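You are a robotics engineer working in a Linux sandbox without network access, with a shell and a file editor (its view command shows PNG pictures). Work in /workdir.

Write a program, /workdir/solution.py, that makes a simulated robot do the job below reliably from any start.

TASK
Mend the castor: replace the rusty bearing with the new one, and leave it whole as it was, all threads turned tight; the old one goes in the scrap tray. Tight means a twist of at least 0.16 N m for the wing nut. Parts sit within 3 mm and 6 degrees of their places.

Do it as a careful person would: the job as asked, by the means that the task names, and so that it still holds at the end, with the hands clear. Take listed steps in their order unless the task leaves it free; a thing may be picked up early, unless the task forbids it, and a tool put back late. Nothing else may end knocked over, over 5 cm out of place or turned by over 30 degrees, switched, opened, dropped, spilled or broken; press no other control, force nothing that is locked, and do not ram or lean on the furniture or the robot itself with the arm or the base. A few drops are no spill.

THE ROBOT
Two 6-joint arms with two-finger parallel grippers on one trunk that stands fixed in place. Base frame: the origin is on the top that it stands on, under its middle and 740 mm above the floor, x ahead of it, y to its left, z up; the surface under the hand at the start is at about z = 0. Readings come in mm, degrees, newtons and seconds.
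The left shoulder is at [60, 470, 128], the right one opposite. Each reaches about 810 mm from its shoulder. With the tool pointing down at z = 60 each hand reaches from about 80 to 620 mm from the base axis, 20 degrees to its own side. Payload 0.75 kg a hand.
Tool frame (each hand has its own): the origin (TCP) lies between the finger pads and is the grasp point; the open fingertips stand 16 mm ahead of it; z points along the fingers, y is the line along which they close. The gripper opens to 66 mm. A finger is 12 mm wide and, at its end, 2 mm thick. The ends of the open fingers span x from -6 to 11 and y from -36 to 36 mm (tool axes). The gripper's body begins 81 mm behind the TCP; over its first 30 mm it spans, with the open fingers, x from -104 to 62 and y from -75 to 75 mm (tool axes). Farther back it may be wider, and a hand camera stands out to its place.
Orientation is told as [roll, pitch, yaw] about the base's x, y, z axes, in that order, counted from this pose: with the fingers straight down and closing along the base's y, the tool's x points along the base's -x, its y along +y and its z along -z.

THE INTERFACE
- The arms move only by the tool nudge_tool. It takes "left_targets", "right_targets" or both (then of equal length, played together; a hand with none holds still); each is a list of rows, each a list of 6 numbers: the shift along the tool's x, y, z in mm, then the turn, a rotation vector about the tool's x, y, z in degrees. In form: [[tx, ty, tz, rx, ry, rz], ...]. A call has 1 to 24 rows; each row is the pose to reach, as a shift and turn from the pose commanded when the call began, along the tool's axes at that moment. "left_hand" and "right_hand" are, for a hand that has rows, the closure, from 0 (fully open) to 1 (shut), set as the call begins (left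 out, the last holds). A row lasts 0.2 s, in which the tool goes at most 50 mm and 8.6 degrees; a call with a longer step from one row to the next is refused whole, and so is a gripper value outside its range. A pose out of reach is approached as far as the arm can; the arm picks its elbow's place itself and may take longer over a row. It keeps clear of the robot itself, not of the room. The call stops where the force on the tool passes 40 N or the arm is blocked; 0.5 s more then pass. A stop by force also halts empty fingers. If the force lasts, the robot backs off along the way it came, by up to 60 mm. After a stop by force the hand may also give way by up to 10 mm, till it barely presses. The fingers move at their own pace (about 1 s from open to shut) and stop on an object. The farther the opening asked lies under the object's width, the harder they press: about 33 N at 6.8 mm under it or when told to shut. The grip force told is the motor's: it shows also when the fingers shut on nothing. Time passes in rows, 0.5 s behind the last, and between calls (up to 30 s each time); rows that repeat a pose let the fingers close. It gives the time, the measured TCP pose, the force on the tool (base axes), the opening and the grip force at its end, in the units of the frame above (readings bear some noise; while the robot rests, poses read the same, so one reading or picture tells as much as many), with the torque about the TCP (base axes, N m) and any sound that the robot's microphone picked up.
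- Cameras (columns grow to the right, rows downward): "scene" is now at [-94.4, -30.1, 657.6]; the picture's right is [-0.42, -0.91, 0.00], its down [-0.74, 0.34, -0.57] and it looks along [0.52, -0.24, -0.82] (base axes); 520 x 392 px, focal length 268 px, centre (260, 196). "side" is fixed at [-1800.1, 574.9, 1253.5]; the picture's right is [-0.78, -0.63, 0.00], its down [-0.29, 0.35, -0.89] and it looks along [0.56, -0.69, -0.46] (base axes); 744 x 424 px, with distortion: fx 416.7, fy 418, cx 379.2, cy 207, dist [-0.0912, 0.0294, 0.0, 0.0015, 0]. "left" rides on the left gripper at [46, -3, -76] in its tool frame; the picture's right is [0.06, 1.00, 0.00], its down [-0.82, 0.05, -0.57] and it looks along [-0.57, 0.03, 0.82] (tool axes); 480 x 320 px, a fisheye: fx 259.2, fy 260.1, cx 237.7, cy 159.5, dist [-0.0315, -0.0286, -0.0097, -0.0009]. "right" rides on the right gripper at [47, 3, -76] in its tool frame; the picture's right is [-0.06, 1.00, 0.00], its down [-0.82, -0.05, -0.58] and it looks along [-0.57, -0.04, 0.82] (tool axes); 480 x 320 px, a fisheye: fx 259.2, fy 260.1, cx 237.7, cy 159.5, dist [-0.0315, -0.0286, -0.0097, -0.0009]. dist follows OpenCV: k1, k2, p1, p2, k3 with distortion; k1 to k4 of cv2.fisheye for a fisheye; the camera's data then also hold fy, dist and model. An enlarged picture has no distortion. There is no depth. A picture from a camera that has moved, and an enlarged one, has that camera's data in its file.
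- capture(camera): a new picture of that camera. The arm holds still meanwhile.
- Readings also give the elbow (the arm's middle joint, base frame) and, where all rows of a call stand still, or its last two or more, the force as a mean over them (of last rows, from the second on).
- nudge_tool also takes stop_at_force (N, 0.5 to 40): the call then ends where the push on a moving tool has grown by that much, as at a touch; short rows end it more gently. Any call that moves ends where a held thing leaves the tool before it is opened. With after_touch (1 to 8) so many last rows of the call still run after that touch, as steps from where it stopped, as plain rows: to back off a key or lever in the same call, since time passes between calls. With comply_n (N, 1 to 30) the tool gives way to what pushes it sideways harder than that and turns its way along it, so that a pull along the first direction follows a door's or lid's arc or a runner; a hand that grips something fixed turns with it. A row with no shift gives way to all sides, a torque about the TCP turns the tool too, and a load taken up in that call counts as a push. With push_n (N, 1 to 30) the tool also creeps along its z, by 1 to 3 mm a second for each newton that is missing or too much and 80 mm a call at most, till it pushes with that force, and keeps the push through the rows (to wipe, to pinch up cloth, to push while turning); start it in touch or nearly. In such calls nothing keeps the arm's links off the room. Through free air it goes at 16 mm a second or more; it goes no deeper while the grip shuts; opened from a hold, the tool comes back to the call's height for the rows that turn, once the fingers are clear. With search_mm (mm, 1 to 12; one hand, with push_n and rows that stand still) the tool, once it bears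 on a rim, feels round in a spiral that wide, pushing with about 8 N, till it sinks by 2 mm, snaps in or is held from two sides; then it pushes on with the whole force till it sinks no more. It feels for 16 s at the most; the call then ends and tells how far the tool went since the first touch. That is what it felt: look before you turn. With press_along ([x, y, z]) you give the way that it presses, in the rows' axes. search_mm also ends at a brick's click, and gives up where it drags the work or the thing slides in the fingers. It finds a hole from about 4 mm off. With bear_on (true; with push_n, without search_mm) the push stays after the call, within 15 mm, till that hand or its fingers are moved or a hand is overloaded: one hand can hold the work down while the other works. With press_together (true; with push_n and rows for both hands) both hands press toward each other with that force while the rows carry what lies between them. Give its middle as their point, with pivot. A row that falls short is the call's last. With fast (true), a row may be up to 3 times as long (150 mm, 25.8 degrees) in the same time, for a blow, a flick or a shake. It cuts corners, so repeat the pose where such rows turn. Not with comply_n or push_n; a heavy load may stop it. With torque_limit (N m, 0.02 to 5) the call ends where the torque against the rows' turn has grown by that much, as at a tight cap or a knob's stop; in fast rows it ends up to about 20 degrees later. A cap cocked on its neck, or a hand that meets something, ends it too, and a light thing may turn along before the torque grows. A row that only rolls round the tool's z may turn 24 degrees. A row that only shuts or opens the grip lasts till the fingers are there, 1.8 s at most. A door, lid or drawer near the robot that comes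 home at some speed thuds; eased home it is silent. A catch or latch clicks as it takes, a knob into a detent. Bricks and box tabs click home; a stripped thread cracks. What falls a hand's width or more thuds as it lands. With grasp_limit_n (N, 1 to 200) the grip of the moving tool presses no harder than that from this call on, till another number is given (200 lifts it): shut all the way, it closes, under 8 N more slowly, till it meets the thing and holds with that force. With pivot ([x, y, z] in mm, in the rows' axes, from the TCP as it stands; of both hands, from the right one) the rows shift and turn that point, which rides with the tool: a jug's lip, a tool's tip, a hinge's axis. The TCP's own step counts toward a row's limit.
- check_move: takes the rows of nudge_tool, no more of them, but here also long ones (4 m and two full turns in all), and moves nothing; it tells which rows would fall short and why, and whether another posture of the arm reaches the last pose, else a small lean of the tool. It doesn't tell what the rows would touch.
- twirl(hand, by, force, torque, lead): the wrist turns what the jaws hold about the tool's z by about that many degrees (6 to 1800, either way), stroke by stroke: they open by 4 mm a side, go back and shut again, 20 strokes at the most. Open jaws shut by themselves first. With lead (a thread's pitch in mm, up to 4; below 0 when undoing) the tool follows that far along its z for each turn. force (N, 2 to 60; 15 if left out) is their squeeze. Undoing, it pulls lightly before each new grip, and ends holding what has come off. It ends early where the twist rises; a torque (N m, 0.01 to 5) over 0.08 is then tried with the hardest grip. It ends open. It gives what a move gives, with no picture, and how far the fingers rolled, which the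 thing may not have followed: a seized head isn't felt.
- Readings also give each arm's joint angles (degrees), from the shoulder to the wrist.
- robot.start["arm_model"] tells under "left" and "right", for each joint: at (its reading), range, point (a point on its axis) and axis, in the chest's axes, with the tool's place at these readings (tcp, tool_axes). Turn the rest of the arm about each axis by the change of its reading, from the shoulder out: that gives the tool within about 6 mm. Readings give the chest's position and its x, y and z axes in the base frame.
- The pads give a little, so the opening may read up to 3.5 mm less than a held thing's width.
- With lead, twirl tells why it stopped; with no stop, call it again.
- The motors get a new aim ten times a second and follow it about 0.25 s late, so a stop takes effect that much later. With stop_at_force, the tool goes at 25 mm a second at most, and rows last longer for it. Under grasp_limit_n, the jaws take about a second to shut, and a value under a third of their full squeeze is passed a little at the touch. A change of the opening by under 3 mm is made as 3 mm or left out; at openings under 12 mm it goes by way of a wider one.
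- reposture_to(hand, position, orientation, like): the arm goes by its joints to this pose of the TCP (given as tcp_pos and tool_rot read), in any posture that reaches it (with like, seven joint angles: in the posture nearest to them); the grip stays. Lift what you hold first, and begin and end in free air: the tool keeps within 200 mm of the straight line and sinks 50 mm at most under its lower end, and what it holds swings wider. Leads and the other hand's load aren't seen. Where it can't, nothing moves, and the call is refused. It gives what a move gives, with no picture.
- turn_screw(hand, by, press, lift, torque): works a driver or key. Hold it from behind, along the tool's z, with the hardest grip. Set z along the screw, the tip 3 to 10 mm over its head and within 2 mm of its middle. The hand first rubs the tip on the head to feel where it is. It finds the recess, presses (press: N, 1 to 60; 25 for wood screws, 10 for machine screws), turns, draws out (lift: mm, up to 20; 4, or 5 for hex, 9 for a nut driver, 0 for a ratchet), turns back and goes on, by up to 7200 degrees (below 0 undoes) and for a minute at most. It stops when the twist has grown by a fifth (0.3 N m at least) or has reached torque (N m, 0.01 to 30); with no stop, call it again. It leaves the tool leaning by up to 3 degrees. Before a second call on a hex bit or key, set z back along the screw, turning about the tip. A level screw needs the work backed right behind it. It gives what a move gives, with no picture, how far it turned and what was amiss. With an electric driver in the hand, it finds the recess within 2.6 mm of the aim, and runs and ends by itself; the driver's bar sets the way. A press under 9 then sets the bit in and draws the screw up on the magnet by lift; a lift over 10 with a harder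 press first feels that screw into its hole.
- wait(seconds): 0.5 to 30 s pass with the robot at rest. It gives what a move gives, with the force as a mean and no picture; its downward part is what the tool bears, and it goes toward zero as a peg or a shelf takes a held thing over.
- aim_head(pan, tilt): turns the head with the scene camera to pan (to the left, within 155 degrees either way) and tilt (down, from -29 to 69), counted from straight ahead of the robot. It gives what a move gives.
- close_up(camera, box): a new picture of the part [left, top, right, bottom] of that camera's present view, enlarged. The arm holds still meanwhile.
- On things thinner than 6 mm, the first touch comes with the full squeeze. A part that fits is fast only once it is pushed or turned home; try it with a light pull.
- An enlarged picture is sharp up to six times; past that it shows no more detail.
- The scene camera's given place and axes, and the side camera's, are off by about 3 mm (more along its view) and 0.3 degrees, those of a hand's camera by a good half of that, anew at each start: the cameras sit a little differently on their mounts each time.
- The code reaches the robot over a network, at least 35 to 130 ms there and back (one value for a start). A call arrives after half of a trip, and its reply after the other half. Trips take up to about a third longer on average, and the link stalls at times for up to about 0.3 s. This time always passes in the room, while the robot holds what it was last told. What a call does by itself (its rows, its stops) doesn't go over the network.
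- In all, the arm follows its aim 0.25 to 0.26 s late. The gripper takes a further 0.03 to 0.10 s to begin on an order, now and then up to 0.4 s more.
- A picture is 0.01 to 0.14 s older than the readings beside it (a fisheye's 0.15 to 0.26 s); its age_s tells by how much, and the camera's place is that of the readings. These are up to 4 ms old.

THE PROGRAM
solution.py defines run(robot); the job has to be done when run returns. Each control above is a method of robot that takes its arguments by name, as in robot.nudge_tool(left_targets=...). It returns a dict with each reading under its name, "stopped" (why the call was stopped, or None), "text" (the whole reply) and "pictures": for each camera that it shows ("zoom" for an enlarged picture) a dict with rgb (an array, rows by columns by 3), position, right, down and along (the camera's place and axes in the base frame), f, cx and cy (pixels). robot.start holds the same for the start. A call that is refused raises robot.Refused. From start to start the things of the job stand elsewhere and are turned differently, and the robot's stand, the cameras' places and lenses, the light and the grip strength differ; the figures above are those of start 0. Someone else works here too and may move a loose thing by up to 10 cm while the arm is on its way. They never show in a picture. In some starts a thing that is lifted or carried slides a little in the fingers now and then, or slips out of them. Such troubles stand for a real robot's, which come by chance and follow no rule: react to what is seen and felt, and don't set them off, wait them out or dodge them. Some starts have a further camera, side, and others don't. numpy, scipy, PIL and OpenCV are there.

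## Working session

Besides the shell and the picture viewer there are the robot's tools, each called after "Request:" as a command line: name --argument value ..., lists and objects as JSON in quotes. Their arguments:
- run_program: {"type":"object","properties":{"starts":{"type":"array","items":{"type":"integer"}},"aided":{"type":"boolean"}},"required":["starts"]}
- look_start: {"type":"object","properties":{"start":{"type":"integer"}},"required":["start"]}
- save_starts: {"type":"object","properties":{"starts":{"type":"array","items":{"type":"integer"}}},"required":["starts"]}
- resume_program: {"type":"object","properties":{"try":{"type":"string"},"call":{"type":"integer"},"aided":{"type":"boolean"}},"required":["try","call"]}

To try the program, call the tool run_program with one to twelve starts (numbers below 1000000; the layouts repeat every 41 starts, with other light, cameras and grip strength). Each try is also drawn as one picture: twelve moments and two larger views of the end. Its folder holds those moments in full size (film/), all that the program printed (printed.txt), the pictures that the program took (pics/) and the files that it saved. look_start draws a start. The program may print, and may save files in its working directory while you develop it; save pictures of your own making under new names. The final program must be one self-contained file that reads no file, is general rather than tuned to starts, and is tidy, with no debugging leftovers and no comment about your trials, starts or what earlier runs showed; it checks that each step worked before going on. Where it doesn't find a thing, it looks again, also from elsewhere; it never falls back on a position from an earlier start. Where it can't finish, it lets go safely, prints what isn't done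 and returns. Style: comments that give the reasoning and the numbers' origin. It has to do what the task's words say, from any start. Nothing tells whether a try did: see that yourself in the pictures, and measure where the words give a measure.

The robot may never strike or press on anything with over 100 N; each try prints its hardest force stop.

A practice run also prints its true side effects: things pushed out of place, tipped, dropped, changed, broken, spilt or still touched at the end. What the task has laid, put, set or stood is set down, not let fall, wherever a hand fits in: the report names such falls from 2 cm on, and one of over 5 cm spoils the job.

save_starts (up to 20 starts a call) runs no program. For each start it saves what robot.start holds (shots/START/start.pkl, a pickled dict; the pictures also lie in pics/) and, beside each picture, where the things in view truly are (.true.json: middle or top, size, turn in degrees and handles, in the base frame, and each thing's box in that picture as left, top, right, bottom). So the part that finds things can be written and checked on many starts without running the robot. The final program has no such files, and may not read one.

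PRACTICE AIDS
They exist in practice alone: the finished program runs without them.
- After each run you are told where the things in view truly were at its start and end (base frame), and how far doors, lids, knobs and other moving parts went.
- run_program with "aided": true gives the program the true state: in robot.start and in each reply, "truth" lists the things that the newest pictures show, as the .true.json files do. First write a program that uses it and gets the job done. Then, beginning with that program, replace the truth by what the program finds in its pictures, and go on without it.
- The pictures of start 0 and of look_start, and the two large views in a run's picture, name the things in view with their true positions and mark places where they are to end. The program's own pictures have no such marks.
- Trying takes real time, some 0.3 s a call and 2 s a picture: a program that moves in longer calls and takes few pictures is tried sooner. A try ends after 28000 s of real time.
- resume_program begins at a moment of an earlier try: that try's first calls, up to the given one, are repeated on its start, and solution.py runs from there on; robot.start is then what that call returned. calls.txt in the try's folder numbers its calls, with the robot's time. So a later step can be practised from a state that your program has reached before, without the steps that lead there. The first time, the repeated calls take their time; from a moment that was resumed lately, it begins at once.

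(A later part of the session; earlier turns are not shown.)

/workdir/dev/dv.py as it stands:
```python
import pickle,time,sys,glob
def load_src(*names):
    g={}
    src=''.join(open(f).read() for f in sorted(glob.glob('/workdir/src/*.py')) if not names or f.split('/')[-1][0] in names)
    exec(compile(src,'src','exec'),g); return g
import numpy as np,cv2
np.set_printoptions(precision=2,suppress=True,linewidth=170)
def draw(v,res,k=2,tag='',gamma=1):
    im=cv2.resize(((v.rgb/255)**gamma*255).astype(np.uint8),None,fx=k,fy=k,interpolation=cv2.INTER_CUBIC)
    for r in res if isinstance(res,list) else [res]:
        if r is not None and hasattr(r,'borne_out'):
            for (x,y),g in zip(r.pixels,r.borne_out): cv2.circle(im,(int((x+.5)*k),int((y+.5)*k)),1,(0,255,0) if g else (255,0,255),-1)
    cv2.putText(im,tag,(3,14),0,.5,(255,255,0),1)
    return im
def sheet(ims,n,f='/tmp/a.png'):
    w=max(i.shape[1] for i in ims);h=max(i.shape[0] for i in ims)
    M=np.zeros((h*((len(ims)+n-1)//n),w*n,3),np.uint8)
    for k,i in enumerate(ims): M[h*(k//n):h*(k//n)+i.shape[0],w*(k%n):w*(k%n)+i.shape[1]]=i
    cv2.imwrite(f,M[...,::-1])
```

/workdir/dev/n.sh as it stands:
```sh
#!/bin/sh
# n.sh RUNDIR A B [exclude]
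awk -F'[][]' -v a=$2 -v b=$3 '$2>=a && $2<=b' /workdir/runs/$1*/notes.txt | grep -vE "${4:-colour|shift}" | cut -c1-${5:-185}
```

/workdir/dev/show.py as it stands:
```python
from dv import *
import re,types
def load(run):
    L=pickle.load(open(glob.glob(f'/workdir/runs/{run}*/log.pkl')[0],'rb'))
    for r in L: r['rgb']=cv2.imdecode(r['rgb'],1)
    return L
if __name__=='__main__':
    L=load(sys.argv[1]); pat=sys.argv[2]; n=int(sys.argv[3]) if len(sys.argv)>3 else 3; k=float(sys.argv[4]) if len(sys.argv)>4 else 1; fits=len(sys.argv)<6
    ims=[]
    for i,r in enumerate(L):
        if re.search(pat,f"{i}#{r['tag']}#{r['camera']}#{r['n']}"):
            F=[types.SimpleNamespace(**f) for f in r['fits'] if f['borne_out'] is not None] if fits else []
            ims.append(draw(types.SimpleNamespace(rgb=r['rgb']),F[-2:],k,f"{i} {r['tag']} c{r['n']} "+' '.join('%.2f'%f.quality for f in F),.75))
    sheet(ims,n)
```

Request:
run_program --starts '[123,125,126,129]' --aided true

```text
start 123: the program ran to its end; ended at 784 s after 514 calls; force stops 0; side effects: castor race was dropped, not set down; castor ring was dropped, not set down; castor bumper was dropped, not set down; castor ring old was dropped, not set down; picture: runs/068_start123/film.png
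truly, at the start (base frame, mm): new bearing middle [234.0, -193.0, 5.0], turned 34.0 degrees; top race middle [300.0, -30.0, 141.0], turned -90.0 degrees; dust cover middle [300.0, -30.0, 151.0], turned -90.0 degrees; red bumper middle [300.0, -30.0, 168.0], turned -90.0 degrees; thick washer middle [300.0, -30.0, 190.0], turned -90.0 degrees; wing nut middle [300.0, -30.0, 206.0], turned -90.0 degrees; rusty bearing middle [300.0, -30.0, 133.0], turned -90.0 degrees; castor scrap top [280.0, -330.0, 4.0], turned -90.0 degrees; figure nine tile middle [270.0, 485.0, 29.0], turned -90.0 degrees; figure one tile middle [355.0, 485.0, 29.0], turned -90.0 degrees; letter o tile middle [270.0, 415.0, 29.0], turned -90.0 degrees; letter i tile middle [270.0, 555.0, 29.0], turned -90.0 degrees; letter y tile middle [185.0, 485.0, 29.0], turned -90.0 degrees; tile stand middle [270.0, 485.0, 8.0], turned -90.0 degrees; rupee tile middle [185.0, 415.0, 29.0], turned -90.0 degrees; letter p tile middle [185.0, 555.0, 29.0], turned -90.0 degrees
truly, at the end (base frame, mm): new bearing middle [144.0, -358.0, 26.0], turned 32.0 degrees; top race middle [30.0, -105.0, 28.0], turned -38.0 degrees; dust cover middle [94.0, -27.0, 6.0], turned -84.0 degrees; steel sleeve middle [95.0, -118.0, 15.0], turned -76.0 degrees; red bumper middle [160.0, -119.0, 11.0], turned -113.0 degrees; thick washer middle [-5.0, -176.0, 3.0], turned 91.0 degrees; wing nut middle [174.0, -27.0, 12.0], turned 75.0 degrees; rusty bearing middle [283.0, -330.0, 9.0], turned -46.0 degrees; castor scrap top [286.0, -331.0, 4.0], turned -90.0 degrees; letter o tile middle [270.0, 415.0, 29.0], turned -90.0 degrees; rupee tile middle [185.0, 415.0, 29.0], turned -90.0 degrees; figure nine tile middle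 [270.0, 485.0, 29.0], turned -90.0 degrees; letter y tile middle [185.0, 485.0, 29.0], turned -90.0 degrees; scrap tray middle [286.0, -331.0, 14.0], turned -90.0 degrees; tile stand middle [270.0, 485.0, 8.0], turned -90.0 degrees; figure one tile middle [355.0, 485.0, 29.0], turned -90.0 degrees
Putting the wing nut aside: the wing nut has left the fingers
Putting the thick washer aside: dropped [ 255. -110.  250.]
Putting the red bumper aside: dropped [ 256. -113.  256.]
Putting the steel sleeve aside: the place to set it down has changed
Putting the steel sleeve aside: the place to set it down has changed
Putting the steel sleeve aside: the place to set it down has changed
Putting the steel sleeve aside: the place to set it down has changed
Putting the steel sleeve aside: the place to set it down has changed
Putting the steel sleeve aside: the place to set it down has changed
Putting the dust cover aside: the dust cover isn't on the stem
Putting the dust cover aside: the dust cover isn't on the stem
Putting the top race aside: dropped [211. -12. 175.]
Putting the rusty bearing in the scrap tray: dropped [ 286. -292.  102.]
Putting the new bearing on the castor: dropped [298. -26. 243.]
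Putting the new bearing on the castor: the new bearing isn't on the stem
Putting the new bearing on the castor: the fingers are 0 mm apart on the new bearing
Putting the new bearing on the castor: no hand can get at the new bearing
Putting the new bearing on the castor: the fingers are 0 mm apart on the new bearing
Putting the new bearing on the castor: no hand can get at the new bearing
Putting the new bearing on the castor: the fingers are 0 mm apart on the new bearing
Putting the new bearing on the castor: no hand can get at the new bearing
Putting the new bearing on the castor: the fingers are 0 mm apart on the new bearing
Putting the new bearing on the castor: no hand can get at the new bearing
Putting the new bearing on the castor: the fingers are 0 mm apart on the new bearing
Putting the new bearing on the castor: no hand can get at the new bearing
Putting the new bearing on the castor: the fingers are 0 mm apart on the new bearing
Putting the new bearing on the castor: no hand can get at the new bearing
Given up: Putting the new bearing on the castor: no hand can get at the new bearing.
Not done: putting the new bearing on the castor
Not done: putting the top race on the castor
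Not done: putting the dust cover on the castor
Not done: putting the steel sleeve on the castor
Not done: putting the red bumper on the castor
Not done: putting the thick washer on the castor
Not done: putting the wing nut on the castor and tightening it
left [('new bearing', 'on the castor')] calls 514 pics 116 real 797 cpu 55

start 125: the program ran to its end; ended at 1497 s after 951 calls; force stops 1, the hardest at 40 N; side effects: none; picture: runs/068_start125/film.png
truly, at the start (base frame, mm): new bearing middle [378.0, -104.0, 5.0], turned 12.0 degrees; top race middle [350.0, 70.0, 141.0], turned -90.0 degrees; dust cover middle [350.0, 70.0, 151.0], turned -90.0 degrees; red bumper middle [350.0, 70.0, 168.0], turned -90.0 degrees; thick washer middle [350.0, 70.0, 190.0], turned -90.0 degrees; wing nut middle [350.0, 70.0, 206.0], turned -90.0 degrees; rusty bearing middle [350.0, 70.0, 133.0], turned -90.0 degrees; castor scrap top [232.0, -83.0, 4.0], turned 68.0 degrees; valve ball middle [410.0, -650.0, 44.0], turned -90.0 degrees; green pump head middle [277.0, -660.0, 14.0], turned -90.0 degrees; pump spring middle [410.0, -705.0, 34.0], turned -90.0 degrees; screw collar middle [290.0, -745.0, 14.0], turned -90.0 degrees; scrap tray middle [232.0, -83.0, 14.0], turned 68.0 degrees; draining block middle [410.0, -735.0, 20.0], turned -90.0 degrees; pump plunger middle [410.0, -760.0, 41.0], turned -90.0 degrees
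truly, at the end (base frame, mm): new bearing middle [351.0, 70.0, 133.0], turned 174.0 degrees; top race middle [350.0, 71.0, 141.0], turned -129.0 degrees; dust cover middle [404.0, 168.0, 6.0], turned -89.0 degrees; steel sleeve middle [456.0, 250.0, 15.0], turned 85.0 degrees; red bumper middle [252.0, 375.0, 29.0], turned -81.0 degrees; thick washer middle [351.0, 204.0, 3.0], turned -76.0 degrees; wing nut middle [215.0, 71.0, 12.0], turned -71.0 degrees; rusty bearing middle [237.0, -85.0, 9.0], turned -178.0 degrees; castor scrap top [236.0, -87.0, 4.0], turned 67.0 degrees; rupee tile middle [235.0, 515.0, 29.0], turned -90.0 degrees; letter o tile middle [320.0, 515.0, 29.0], turned -90.0 degrees; letter y tile middle [235.0, 585.0, 29.0], turned -90.0 degrees; figure nine tile middle [320.0, 585.0, 29.0], turned -90.0 degrees; tile stand middle [320.0, 585.0, 8.0], turned -90.0 degrees; figure one tile middle [405.0, 585.0, 29.0], turned -90.0 degrees; letter p tile middle [235.0, 655.0, 29.0], turned -90.0 degrees
Putting the red bumper aside: dropped [246. 181.  78.]
Putting the top race aside: dropped [411. 285.  74.]
Putting the rusty bearing in the scrap tray: dropped [267.  79. 238.]
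Putting the new bearing on the castor: dropped [242. -15.  57.]
Putting the dust cover on the castor: dropped [352.  73. 242.]
Putting the steel sleeve on the castor: dropped [349.  71. 255.]
Putting the steel sleeve on the castor: the steel sleeve isn't on the stem
Putting the steel sleeve on the castor: the steel sleeve has turned in the fingers
Putting the steel sleeve on the castor: the steel sleeve has turned in the fingers
Putting the steel sleeve on the castor: the steel sleeve has turned in the fingers
Putting the steel sleeve on the castor: the steel sleeve has turned in the fingers
Putting the steel sleeve on the castor: the steel sleeve has turned in the fingers
Putting the steel sleeve on the castor: the steel sleeve has turned in the fingers
Putting the steel sleeve on the castor: the steel sleeve has turned in the fingers
Putting the steel sleeve on the castor: the steel sleeve has turned in the fingers
Putting the steel sleeve on the castor: the steel sleeve has turned in the fingers
Putting the steel sleeve on the castor: the steel sleeve has turned in the fingers
Putting the steel sleeve on the castor: the steel sleeve has turned in the fingers
Putting the steel sleeve on the castor: the steel sleeve has turned in the fingers
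Given up: Putting the steel sleeve on the castor: the steel sleeve has turned in the fingers.
Not done: putting the steel sleeve on the castor
Not done: putting the red bumper on the castor
Not done: putting the thick washer on the castor
Not done: putting the wing nut on the castor and tightening it
left [('steel sleeve', 'on the castor')] calls 951 pics 207 real 1374 cpu 71

start 126: the program ran to its end; ended at 1837 s after 1058 calls; force stops 2, the hardest at 49 N; side effects: none; picture: runs/068_start126/film.png
truly, at the start (base frame, mm): new bearing middle [170.0, -10.0, 5.0], turned 173.0 degrees; top race middle [350.0, 70.0, 141.0], turned -90.0 degrees; dust cover middle [350.0, 70.0, 151.0], turned -90.0 degrees; steel sleeve middle [350.0, 70.0, 172.0], turned -90.0 degrees; red bumper middle [350.0, 70.0, 168.0], turned -90.0 degrees; thick washer middle [350.0, 70.0, 190.0], turned -90.0 degrees; wing nut middle [350.0, 70.0, 206.0], turned -90.0 degrees; rusty bearing middle [350.0, 70.0, 133.0], turned -90.0 degrees; castor scrap top [293.0, -207.0, 4.0], turned 140.0 degrees; letter o tile middle [320.0, 515.0, 29.0], turned -90.0 degrees; rupee tile middle [235.0, 515.0, 29.0], turned -90.0 degrees; figure nine tile middle [320.0, 585.0, 29.0], turned -90.0 degrees; letter y tile middle [235.0, 585.0, 29.0], turned -90.0 degrees; figure one tile middle [405.0, 585.0, 29.0], turned -90.0 degrees; tile stand middle [320.0, 585.0, 8.0], turned -90.0 degrees; letter i tile middle [320.0, 655.0, 29.0], turned -90.0 degrees
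truly, at the end (base frame, mm): new bearing middle [351.0, 69.0, 133.0], turned 144.0 degrees; top race middle [350.0, 69.0, 141.0], turned -118.0 degrees; dust cover middle [350.0, 70.0, 151.0], turned -82.0 degrees; steel sleeve middle [350.0, 71.0, 172.0], turned 154.0 degrees; red bumper middle [350.0, 71.0, 168.0], turned -165.0 degrees; thick washer middle [350.0, 71.0, 190.0], turned -89.0 degrees; wing nut middle [330.0, 203.0, 10.0], turned -162.0 degrees; rusty bearing middle [288.0, -207.0, 9.0], turned -100.0 degrees; castor scrap top [294.0, -208.0, 4.0], turned 139.0 degrees; rupee tile middle [235.0, 515.0, 29.0], turned -90.0 degrees; letter o tile middle [320.0, 515.0, 29.0], turned -90.0 degrees; letter y tile middle [235.0, 585.0, 29.0], turned -90.0 degrees; scrap tray middle [294.0, -208.0, 14.0], turned 139.0 degrees; figure nine tile middle [320.0, 585.0, 29.0], turned -90.0 degrees; tile stand middle [320.0, 585.0, 8.0], turned -90.0 degrees; figure one tile middle [405.0, 585.0, 29.0], turned -90.0 degrees
Putting the red bumper aside: dropped [391. 184. 153.]
Putting the steel sleeve aside: dropped [438. 240.  81.]
Putting the rusty bearing in the scrap tray: dropped [262.  72. 243.]
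Putting the new bearing on the castor: dropped [298. 142. 263.]
Putting the new bearing on the castor: the new bearing has left the fingers
Putting the top race on the castor: dropped [261. 117. 206.]
Putting the top race on the castor: the top race isn't on the stem
Putting the dust cover on the castor: dropped [388. 178. 141.]
Putting the steel sleeve on the castor: the steel sleeve isn't where it lay
Putting the steel sleeve on the castor: stopped in row 3 (left hand): the force on the tool passed its limit at 45 N (the readings are from after the stop); the commanded pose is now the measured one
Putting the steel sleeve on the castor: stopped in row 4 (left hand): the force on the tool passed its limit at 49 N (the readings are from after the stop); the commanded pose is now the measured one
Putting the steel sleeve on the castor: the steel sleeve has moved
Putting the red bumper on the castor: the castor doesn't look as it should
Putting the red bumper on the castor: the castor doesn't look as it should
Putting the thick washer on the castor: dropped [290. 128. 225.]
Putting the wing nut on the castor: the fingers are 15 mm apart on the wing nut
Putting the wing nut on the castor: dropped [341.  79. 248.]
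Putting the wing nut on the castor: the wing nut isn't on the stem
Putting the wing nut on the castor: the wing nut isn't where it lay
Putting the wing nut on the castor: the wing nut isn't where it lay
Putting the wing nut on the castor: the wing nut isn't where it lay
Putting the wing nut on the castor: the wing nut isn't where it lay
Putting the wing nut on the castor: the wing nut isn't where it lay
Putting the wing nut on the castor: the wing nut isn't where it lay
Putting the wing nut on the castor: the wing nut isn't where it lay
Putting the wing nut on the castor: the wing nut isn't where it lay
Putting the wing nut on the castor: the wing nut isn't where it lay
Putting the wing nut on the castor: the wing nut isn't where it lay
Putting the wing nut on the castor: the wing nut isn't where it lay
Given up: Putting the wing nut on the castor: the wing nut isn't where it lay.
Not done: putting the wing nut on the castor and tightening it
left [('wing nut', 'on the castor')] calls 1058 pics 230 real 1863 cpu 258

start 129: the program ran to its end; ended at 873 s after 577 calls; force stops 13, the hardest at 46 N; side effects: none; picture: runs/068_start129/film.png
truly, at the start (base frame, mm): new bearing middle [217.0, 66.0, 5.0], turned 87.0 degrees; top race middle [350.0, 70.0, 141.0], turned -90.0 degrees; dust cover middle [350.0, 70.0, 151.0], turned -90.0 degrees; red bumper middle [350.0, 70.0, 168.0], turned -90.0 degrees; thick washer middle [350.0, 70.0, 190.0], turned -90.0 degrees; wing nut middle [350.0, 70.0, 206.0], turned -90.0 degrees; rusty bearing middle [350.0, 70.0, 133.0], turned -90.0 degrees; castor scrap top [198.0, -42.0, 4.0], turned 97.0 degrees; valve ball middle [410.0, -650.0, 44.0], turned -90.0 degrees; green pump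 head middle [277.0, -660.0, 14.0], turned -90.0 degrees; pump spring middle [410.0, -705.0, 34.0], turned -90.0 degrees; leaflet middle [530.0, -251.0, 133.0], turned -110.0 degrees; scrap tray middle [198.0, -42.0, 14.0], turned 97.0 degrees; screw collar middle [290.0, -745.0, 14.0], turned -90.0 degrees; draining block middle [410.0, -735.0, 20.0], turned -90.0 degrees; pump plunger middle [410.0, -760.0, 41.0], turned -90.0 degrees
truly, at the end (base frame, mm): 
pped in row 3 (left hand): the force on the tool passed its limit at 46 N (the readings are from after the stop); the commanded pose is now the measured one
Putting the top race on the castor: stopped in row 3 (left hand): the force on the tool passed its limit at 40 N (the readings are from after the stop); the commanded pose is now the measured one
Putting the top race on the castor: stopped in row 3 (left hand): the force on the tool passed its limit at 40 N (the readings are from after the stop); the commanded pose is now the measured one
Putting the top race on the castor: stopped in row 3 (left hand): the force on the tool passed its limit at 41 N (the readings are from after the stop); the commanded pose is now the measured one
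Putting the top race on the castor: stopped in row 3 (left hand): the force on the tool passed its limit at 40 N (the readings are from after the stop); the commanded pose is now the measured one
Putting the top race on the castor: stopped in row 3 (left hand): the force on the tool passed its limit at 44 N (the readings are from after the stop); the commanded pose is now the measured one
Putting the top race on the castor: stopped in row 3 (left hand): the force on the tool passed its limit at 40 N (the readings are from after the stop); the commanded pose is now the measured one
Putting the top race on the castor: stopped in row 3 (left hand): the force on the tool passed its limit at 42 N (the readings are from after the stop); the commanded pose is now the measured one
Putting the top race on the castor: stopped in row 3 (left hand): the force on the tool passed its limit at 40 N (the readings are from after the stop); the commanded pose is now the measured one
Putting the top race on the castor: stopped in row 3 (left hand): the force on the tool passed its limit at 42 N (the readings are from after the stop); the commanded pose is now the measured one
Given up: Putting the top race on the castor: stopped in row 3 (left hand): the force on the tool passed its limit at 42 N (the readings are from after the stop); the commanded pose is now the measured one.
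Not done: putting the top race on the castor
Not done: putting the dust cover on the castor
Not done: putting the steel sleeve on the castor
Not done: putting the red bumper on the castor
Not done: putting the thick washer on the castor
Not done: putting the wing nut on the castor and tightening it
left [('top race', 'on the castor')] calls 577 pics 104 real 829 cpu 36
```

```bash
cd /workdir; cat > dev/m.sh <<'E'
#!/bin/sh
# compact notes: m.sh RUN A B [more exclusions] [lines]
/workdir/dev/n.sh $1 $2 $3 "colour|shift|find_tray|trim<${4:+|$4}" 230 | sed -E 's/Tz [-0-9.]* //; s/moved \[[^]]*\] //; s/ +/ /g; s/\(the readings.*//; s/; the commanded.*//' | cut -c1-150 | head -${5:-60}
E
chmod +x dev/m.sh; grep -E "STEP|MISHAP|DROP" runs/068_start129/notes.txt | cut -c1-130 | sed -n '1,200p' | grep -nE "MISHAP|DROP|top race" | head -24
```

```text
11:[264] == STEP top race stem -> aside t 408 cpu 21
12:[280] == STEP top race held -> aside t 432 cpu 21
15:[312] DROP rusty bearing [242.   47.4 204.4]
16:[313] !! MISHAP dropped [222.  14. 154.] swing<travel<set_down<advance
22:[357] DROP new bearing [240.   80.7 119.2]
23:[358] !! MISHAP dropped [283. 127. 229.] swing<travel<go_over_stem<put_on
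28:[417] == STEP top race lying -> on the castor t 670 cpu 27
29:[430] == STEP top race held -> on the castor t 689 cpu 28
30:[431] DROP top race [313.7 156.6 231.1]
31:[432] !! MISHAP dropped [289. 143. 259.] swing<travel<go_over_stem<put_on
32:[432] == STEP top race lost -> on the castor t 694 cpu 28
33:[437] == STEP top race lying -> on the castor t 698 cpu 30
34:[445] !! MISHAP stopped in row 3 (left hand): the force on the tool passed its limit at 41 N (the readings are from after the stop
35:[446] == STEP top race lying -> on the castor t 713 cpu 30
36:[454] !! MISHAP stopped in row 3 (left hand): the force on the tool passed its limit at 40 N (the readings are from after the stop
37:[455] == STEP top race lying -> on the castor t 724 cpu 31
38:[467] !! MISHAP stopped in row 3 (left hand): the force on the tool passed its limit at 46 N (the readings are from after the stop
39:[468] == STEP top race lying -> on the castor t 739 cpu 31
40:[478] !! MISHAP stopped in row 3 (left hand): the force on the tool passed its limit at 46 N (the readings are from after the stop
41:[479] == STEP top race lying -> on the castor t 752 cpu 31
42:[488] !! MISHAP stopped in row 3 (left hand): the force on the tool passed its limit at 40 N (the readings are from after the stop
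43:[489] == STEP top race lying -> on the castor t 764 cpu 32
44:[498] !! MISHAP stopped in row 3 (left hand): the force on the tool passed its limit at 40 N (the readings are from after the stop
45:[499] == STEP top race lying -> on the castor t 776 cpu 32
```

```bash
cd /workdir; dev/m.sh 068_start129 432 456 "q 0\.[0-5]"; cd dev; python show.py 068_start129 '#(43[3-9]|44[0-9])$' 3 1
```

```text
[432] SOUND heard: thud
[432] l swing<travel 3 tip [288.8 143.4 259. ] F [ 1. 1. -6.] gap 65.60 j7 1 
[432] !! MISHAP dropped [289. 143. 259.] swing<travel<go_over_stem<put_on
[432] == STEP top race lost -> on the castor t 694 cpu 28
[433] l swing<travel 15 tip [237. 377.1 309.9] F [ 3. -3. 5.] gap 65.60 j7 3 
[437] fit 77 identify<search_view top race q 0.68 p [294.8 157.7 -2.5] tilt 1.7 TRUE [476.0, 352.0, 4.0] 0.00 -50.00 0
[437] fit 77 identify<search_view top race q 0.71 p [295.2 157.9 -3.3] tilt 1.9 TRUE [476.0, 352.0, 4.0] 0.00 -50.00 0
[437] == STEP top race lying -> on the castor t 698 cpu 30
[438] l swing<travel 18 tip [295.2 159.2 64.8] F [ 1. -1. 3.] gap 65.60 j7 69 
[439] fit 78 spot_lying<pick_up top race q 0.93 p [285.9 155.8 3.1] tilt 1.6 TRUE [476.0, 352.0, 4.0] 0.00 -50.00 0
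[440] l line<reach 7 tip [294.1 156.5 17.3] F [ 1. -1. 5.] gap 65.60 j7 78 
[441] fit 79 pick_up<advance top race q 0.77 p [291.1 156.2 -0.4] tilt 0.2 TRUE [476.0, 352.0, 4.0] 0.00 -50.00 0
[442] l open<pick_up 1 tip [296. 157.6 17.4] F [1. 0. 3.] gap 65.60 j7 78 
[444] l line<reach 3 tip [292.1 157.3 10.1] F [-9. 12. 23.] gap 64.20 j7 82 
[445] STOP stopped in row 3 (left hand): the force on the tool passed its limit at 41 N 
[446] l line<withdraw 6 tip [290.8 159.2 57.4] F [ 0. 1. -6.] gap 65.60 j7 70 
[446] == STEP top race lying -> on the castor t 713 cpu 30
[447] l swing<travel 5 tip [294.8 154.8 64.5] F [ 4. -8. -1.] gap 65.60 j7 83 
[448] fit 80 spot_lying<pick_up top race q 0.91 p [290.9 156.2 -0.3] tilt 0.4 TRUE [476.0, 352.0, 4.0] 0.00 -50.00 0
[449] l line<reach 7 tip [293.8 156.3 16. ] F [ 0. -1. 4.] gap 65.60 j7 100 
[450] fit 81 pick_up<advance top race q 0.67 p [289.5 157.1 -2.3] tilt 0.6 TRUE [476.0, 352.0, 4.0] 0.00 -50.00 0
[451] l open<pick_up 1 tip [297.4 156.9 17.7] F [ 2. -1. 3.] gap 65.60 j7 100 
[453] l line<reach 3 tip [292.5 157. 9.7] F [-9. 12. 23.] gap 64.10 j7 105 
[454] STOP stopped in row 3 (left hand): the force on the tool passed its limit at 40 N 
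[455] l line<withdraw 6 tip [291.6 158.7 57.8] F [ 1. 1. -7.] gap 65.60 j7 87 
[455] == STEP top race lying -> on the castor t 724 cpu 31
[456] l swing<travel 5 tip [292.5 157.3 61.6] F [-1. -0. -6.] gap 65.60 j7 83 
```

View /tmp/a.png

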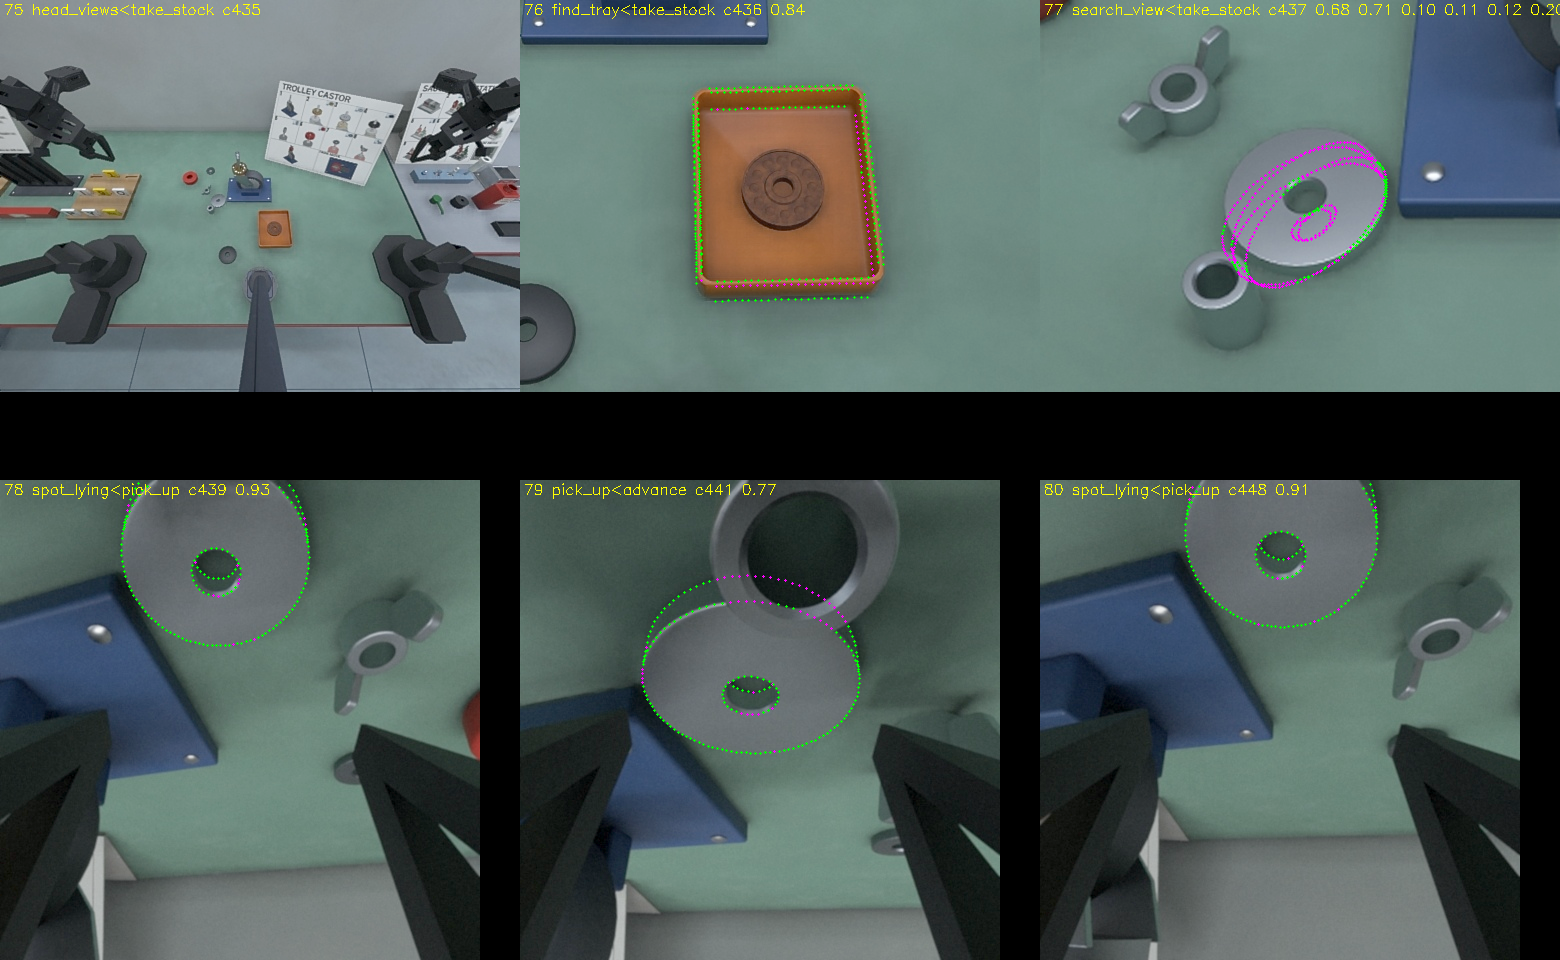

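```bash
cd /workdir; grep -E "STEP|MISHAP|DROP" runs/068_start126/notes.txt | cut -c1-120 | grep -E "sleeve|MISHAP|nut" | tail -52 | head -40
```

```text
[701] == STEP steel sleeve lying -> on the castor t 1151 cpu 64
[705] !! MISHAP stopped in row 4 (left hand): the force on the tool passed its limit at 49 N (the readings are from afte
[706] == STEP steel sleeve lying -> on the castor t 1158 cpu 65
[708] !! MISHAP the steel sleeve has moved spot_lying<pick_up<advance<persist
[708] == STEP steel sleeve lying -> on the castor t 1159 cpu 66
[723] == STEP steel sleeve held -> on the castor t 1191 cpu 68
[738] == STEP steel sleeve lying -> on the castor t 1229 cpu 78
[749] == STEP steel sleeve held -> on the castor t 1245 cpu 78
[813] !! MISHAP the castor doesn't look as it should sight<check_grip<thread_on<put_on
[847] !! MISHAP the castor doesn't look as it should sight<check_grip<thread_on<put_on
[902] !! MISHAP dropped [290. 128. 225.] swing<travel<go_over_stem<put_on
[949] == STEP wing nut lying -> on the castor t 1547 cpu 118
[961] !! MISHAP the fingers are 15 mm apart on the wing nut take<pick_up<advance<persist
[963] == STEP wing nut lying -> on the castor t 1569 cpu 119
[973] == STEP wing nut held -> on the castor t 1582 cpu 119
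[975] DROP wing nut [299.6 138.6 254.1]
[976] !! MISHAP dropped [341.  79. 248.] swing<travel<go_over_stem<put_on
[979] == STEP wing nut lost -> on the castor t 1591 cpu 119
[980] !! MISHAP the wing nut isn't on the stem gauge<find_again<advance<persist
[981] == STEP wing nut lost -> on the castor t 1598 cpu 122
[985] == STEP wing nut lying -> on the castor t 1599 cpu 126
[987] !! MISHAP the wing nut isn't where it lay spot_lying<pick_up<advance<persist
[987] == STEP wing nut lost -> on the castor t 1607 cpu 134
[992] == STEP wing nut lying -> on the castor t 1620 cpu 138
[994] !! MISHAP the wing nut isn't where it lay spot_lying<pick_up<advance<persist
[994] == STEP wing nut lost -> on the castor t 1629 cpu 146
[999] == STEP wing nut lying -> on the castor t 1642 cpu 150
[1001] !! MISHAP the wing nut isn't where it lay spot_lying<pick_up<advance<persist
[1001] == STEP wing nut lost -> on the castor t 1650 cpu 157
[1006] == STEP wing nut lying -> on the castor t 1663 cpu 162
[1008] !! MISHAP the wing nut isn't where it lay spot_lying<pick_up<advance<persist
[1008] == STEP wing nut lost -> on the castor t 1671 cpu 169
[1013] == STEP wing nut lying -> on the castor t 1683 cpu 173
[1015] !! MISHAP the wing nut isn't where it lay spot_lying<pick_up<advance<persist
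[1015] == STEP wing nut lost -> on the castor t 1692 cpu 180
[1020] == STEP wing nut lying -> on the castor t 1704 cpu 184
[1022] !! MISHAP the wing nut isn't where it lay spot_lying<pick_up<advance<persist
[1022] == STEP wing nut lost -> on the castor t 1712 cpu 192
[1027] == STEP wing nut lying -> on the castor t 1726 cpu 197
[1029] !! MISHAP the wing nut isn't where it lay spot_lying<pick_up<advance<persist
```

```bash
cd /workdir; grep -E "STEP|MISHAP|DROP" runs/068_start125/notes.txt | cut -c1-120 | awk '/dust cover lying -> on/{f=1} f' | head -22; echo; grep -E "STEP|MISHAP|DROP" runs/068_start123/notes.txt | cut -c1-120 | head -62 | grep -vE "stem -> aside"
```

```text
[440] == STEP dust cover lying -> on the castor t 730 cpu 32
[453] == STEP dust cover held -> on the castor t 750 cpu 32
[455] DROP dust cover [334.2  96.5 248.4]
[456] !! MISHAP dropped [352.  73. 242.] swing<travel<go_over_stem<put_on
[458] == STEP dust cover lost -> on the castor t 758 cpu 32
[459] == STEP steel sleeve lying -> on the castor t 758 cpu 34
[470] == STEP steel sleeve held -> on the castor t 776 cpu 34
[472] DROP steel sleeve [352.8  84.5 247.2]
[473] !! MISHAP dropped [349.  71. 255.] swing<travel<go_over_stem<put_on
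[476] == STEP steel sleeve lost -> on the castor t 786 cpu 34
[477] !! MISHAP the steel sleeve isn't on the stem gauge<find_again<advance<persist
[478] == STEP steel sleeve lost -> on the castor t 792 cpu 36
[482] == STEP steel sleeve lying -> on the castor t 793 cpu 36
[494] == STEP steel sleeve held -> on the castor t 810 cpu 37
[502] !! MISHAP the steel sleeve has turned in the fingers check_grip<poise<thread_on<put_on
[503] == STEP steel sleeve held -> on the castor t 825 cpu 38
[516] == STEP steel sleeve lying -> on the castor t 845 cpu 39
[526] == STEP steel sleeve held -> on the castor t 862 cpu 40
[544] !! MISHAP the steel sleeve has turned in the fingers check_grip<poise<thread_on<put_on
[545] == STEP steel sleeve held -> on the castor t 887 cpu 42
[558] == STEP steel sleeve lying -> on the castor t 908 cpu 42
[570] == STEP steel sleeve held -> on the castor t 926 cpu 43

[137] !! MISHAP the wing nut has left the fingers press<pull_nut<unscrew<advance
[166] == STEP wing nut held -> aside t 263 cpu 24
[190] == STEP thick washer held -> aside t 299 cpu 26
[191] DROP thick washer [ 257. -105.  251.]
[192] !! MISHAP dropped [ 255. -110.  250.] swing<travel<set_down<advance
[193] == STEP thick washer lost -> aside t 304 cpu 26
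[213] == STEP red bumper held -> aside t 331 cpu 29
[214] DROP red bumper [ 261.5 -100.7  258.7]
[215] !! MISHAP dropped [ 256. -113.  256.] swing<travel<set_down<advance
[215] == STEP red bumper lost -> aside t 334 cpu 29
[237] == STEP steel sleeve held -> aside t 363 cpu 30
[244] !! MISHAP the place to set it down has changed check_ground<set_down<advance<persist
[244] == STEP steel sleeve held -> aside t 375 cpu 31
[250] !! MISHAP the place to set it down has changed check_ground<set_down<advance<persist
[250] == STEP steel sleeve held -> aside t 386 cpu 31
[256] !! MISHAP the place to set it down has changed check_ground<set_down<advance<persist
[256] == STEP steel sleeve held -> aside t 397 cpu 32
[262] !! MISHAP the place to set it down has changed check_ground<set_down<advance<persist
[262] == STEP steel sleeve held -> aside t 408 cpu 32
[268] !! MISHAP the place to set it down has changed check_ground<set_down<advance<persist
[268] == STEP steel sleeve held -> aside t 419 cpu 33
[274] !! MISHAP the place to set it down has changed check_ground<set_down<advance<persist
[274] == STEP steel sleeve held -> aside t 430 cpu 33
[286] !! MISHAP the dust cover isn't on the stem gauge<grip_on_stem<advance<persist
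[288] == STEP dust cover lost -> aside t 454 cpu 35
[289] !! MISHAP the dust cover isn't on the stem gauge<find_again<advance<persist
[290] == STEP dust cover lost -> aside t 460 cpu 36
[308] == STEP top race held -> aside t 483 cpu 39
[310] DROP top race [254.1 -99.7 246.8]
[311] !! MISHAP dropped [211. -12. 175.] swing<travel<set_down<advance
[311] == STEP top race lost -> aside t 488 cpu 39
[317] == STEP rusty bearing stem -> in the scrap tray t 495 cpu 41
[342] == STEP rusty bearing held -> in the scrap tray t 542 cpu 41
[344] DROP rusty bearing [ 288.8 -196.3  201.5]
[345] !! MISHAP dropped [ 286. -292.  102.] swing<travel<set_down<advance
[346] == STEP rusty bearing lost -> in the scrap tray t 551 cpu 42
[351] == STEP rusty bearing lying -> in the scrap tray t 557 cpu 42
[360] == STEP rusty bearing held -> in the scrap tray t 571 cpu 42
[368] == STEP new bearing lying -> on the castor t 583 cpu 43
[379] == STEP new bearing held -> on the castor t 598 cpu 43
[381] DROP new bearing [268.9 -78.6 250.3]
[382] !! MISHAP dropped [298. -26. 243.] swing<travel<go_over_stem<put_on
[385] == STEP new bearing lost -> on the castor t 608 cpu 43
[387] !! MISHAP the new bearing isn't on the stem gauge<find_again<advance<persist
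[388] == STEP new bearing lost -> on the castor t 615 cpu 45
[392] == STEP new bearing lying -> on the castor t 616 cpu 46
[406] !! MISHAP the fingers are 0 mm apart on the new bearing take<pick_up<advance<persist
[407] == STEP new bearing lying -> on the castor t 636 cpu 46
[407] !! MISHAP no hand can get at the new bearing pick_up<advance<persist<work
[407] == STEP new bearing lost -> on the castor t 636 cpu 46
[413] == STEP new bearing lying -> on the castor t 644 cpu 48
[427] !! MISHAP the fingers are 0 mm apart on the new bearing take<pick_up<advance<persist
[428] == STEP new bearing lying -> on the castor t 664 cpu 48
[428] !! MISHAP no hand can get at the new bearing pick_up<advance<persist<work
[428] == STEP new bearing lost -> on the castor t 664 cpu 48
```

```bash
cd /workdir; wc -l src/*.py; ls; ls runs | tail -20
```

```text
   384 src/a_core.py
   110 src/b_parts.py
   322 src/c_arm.py
   161 src/d_room.py
   271 src/e_find.py
   753 src/f_job.py
  2001 total
dev
mont.py
pics
runs
shots
solution.py
src
start0
t1.py
061_start11
062_start109
062_start119
062_start122
062_start84
062_start85
062_start87
062_start88
062_start90
062_start91
062_start99
063_start119
064_start119
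065_start122
066_start91
067_start87
068_start123
068_start125
068_start126
068_start129
```

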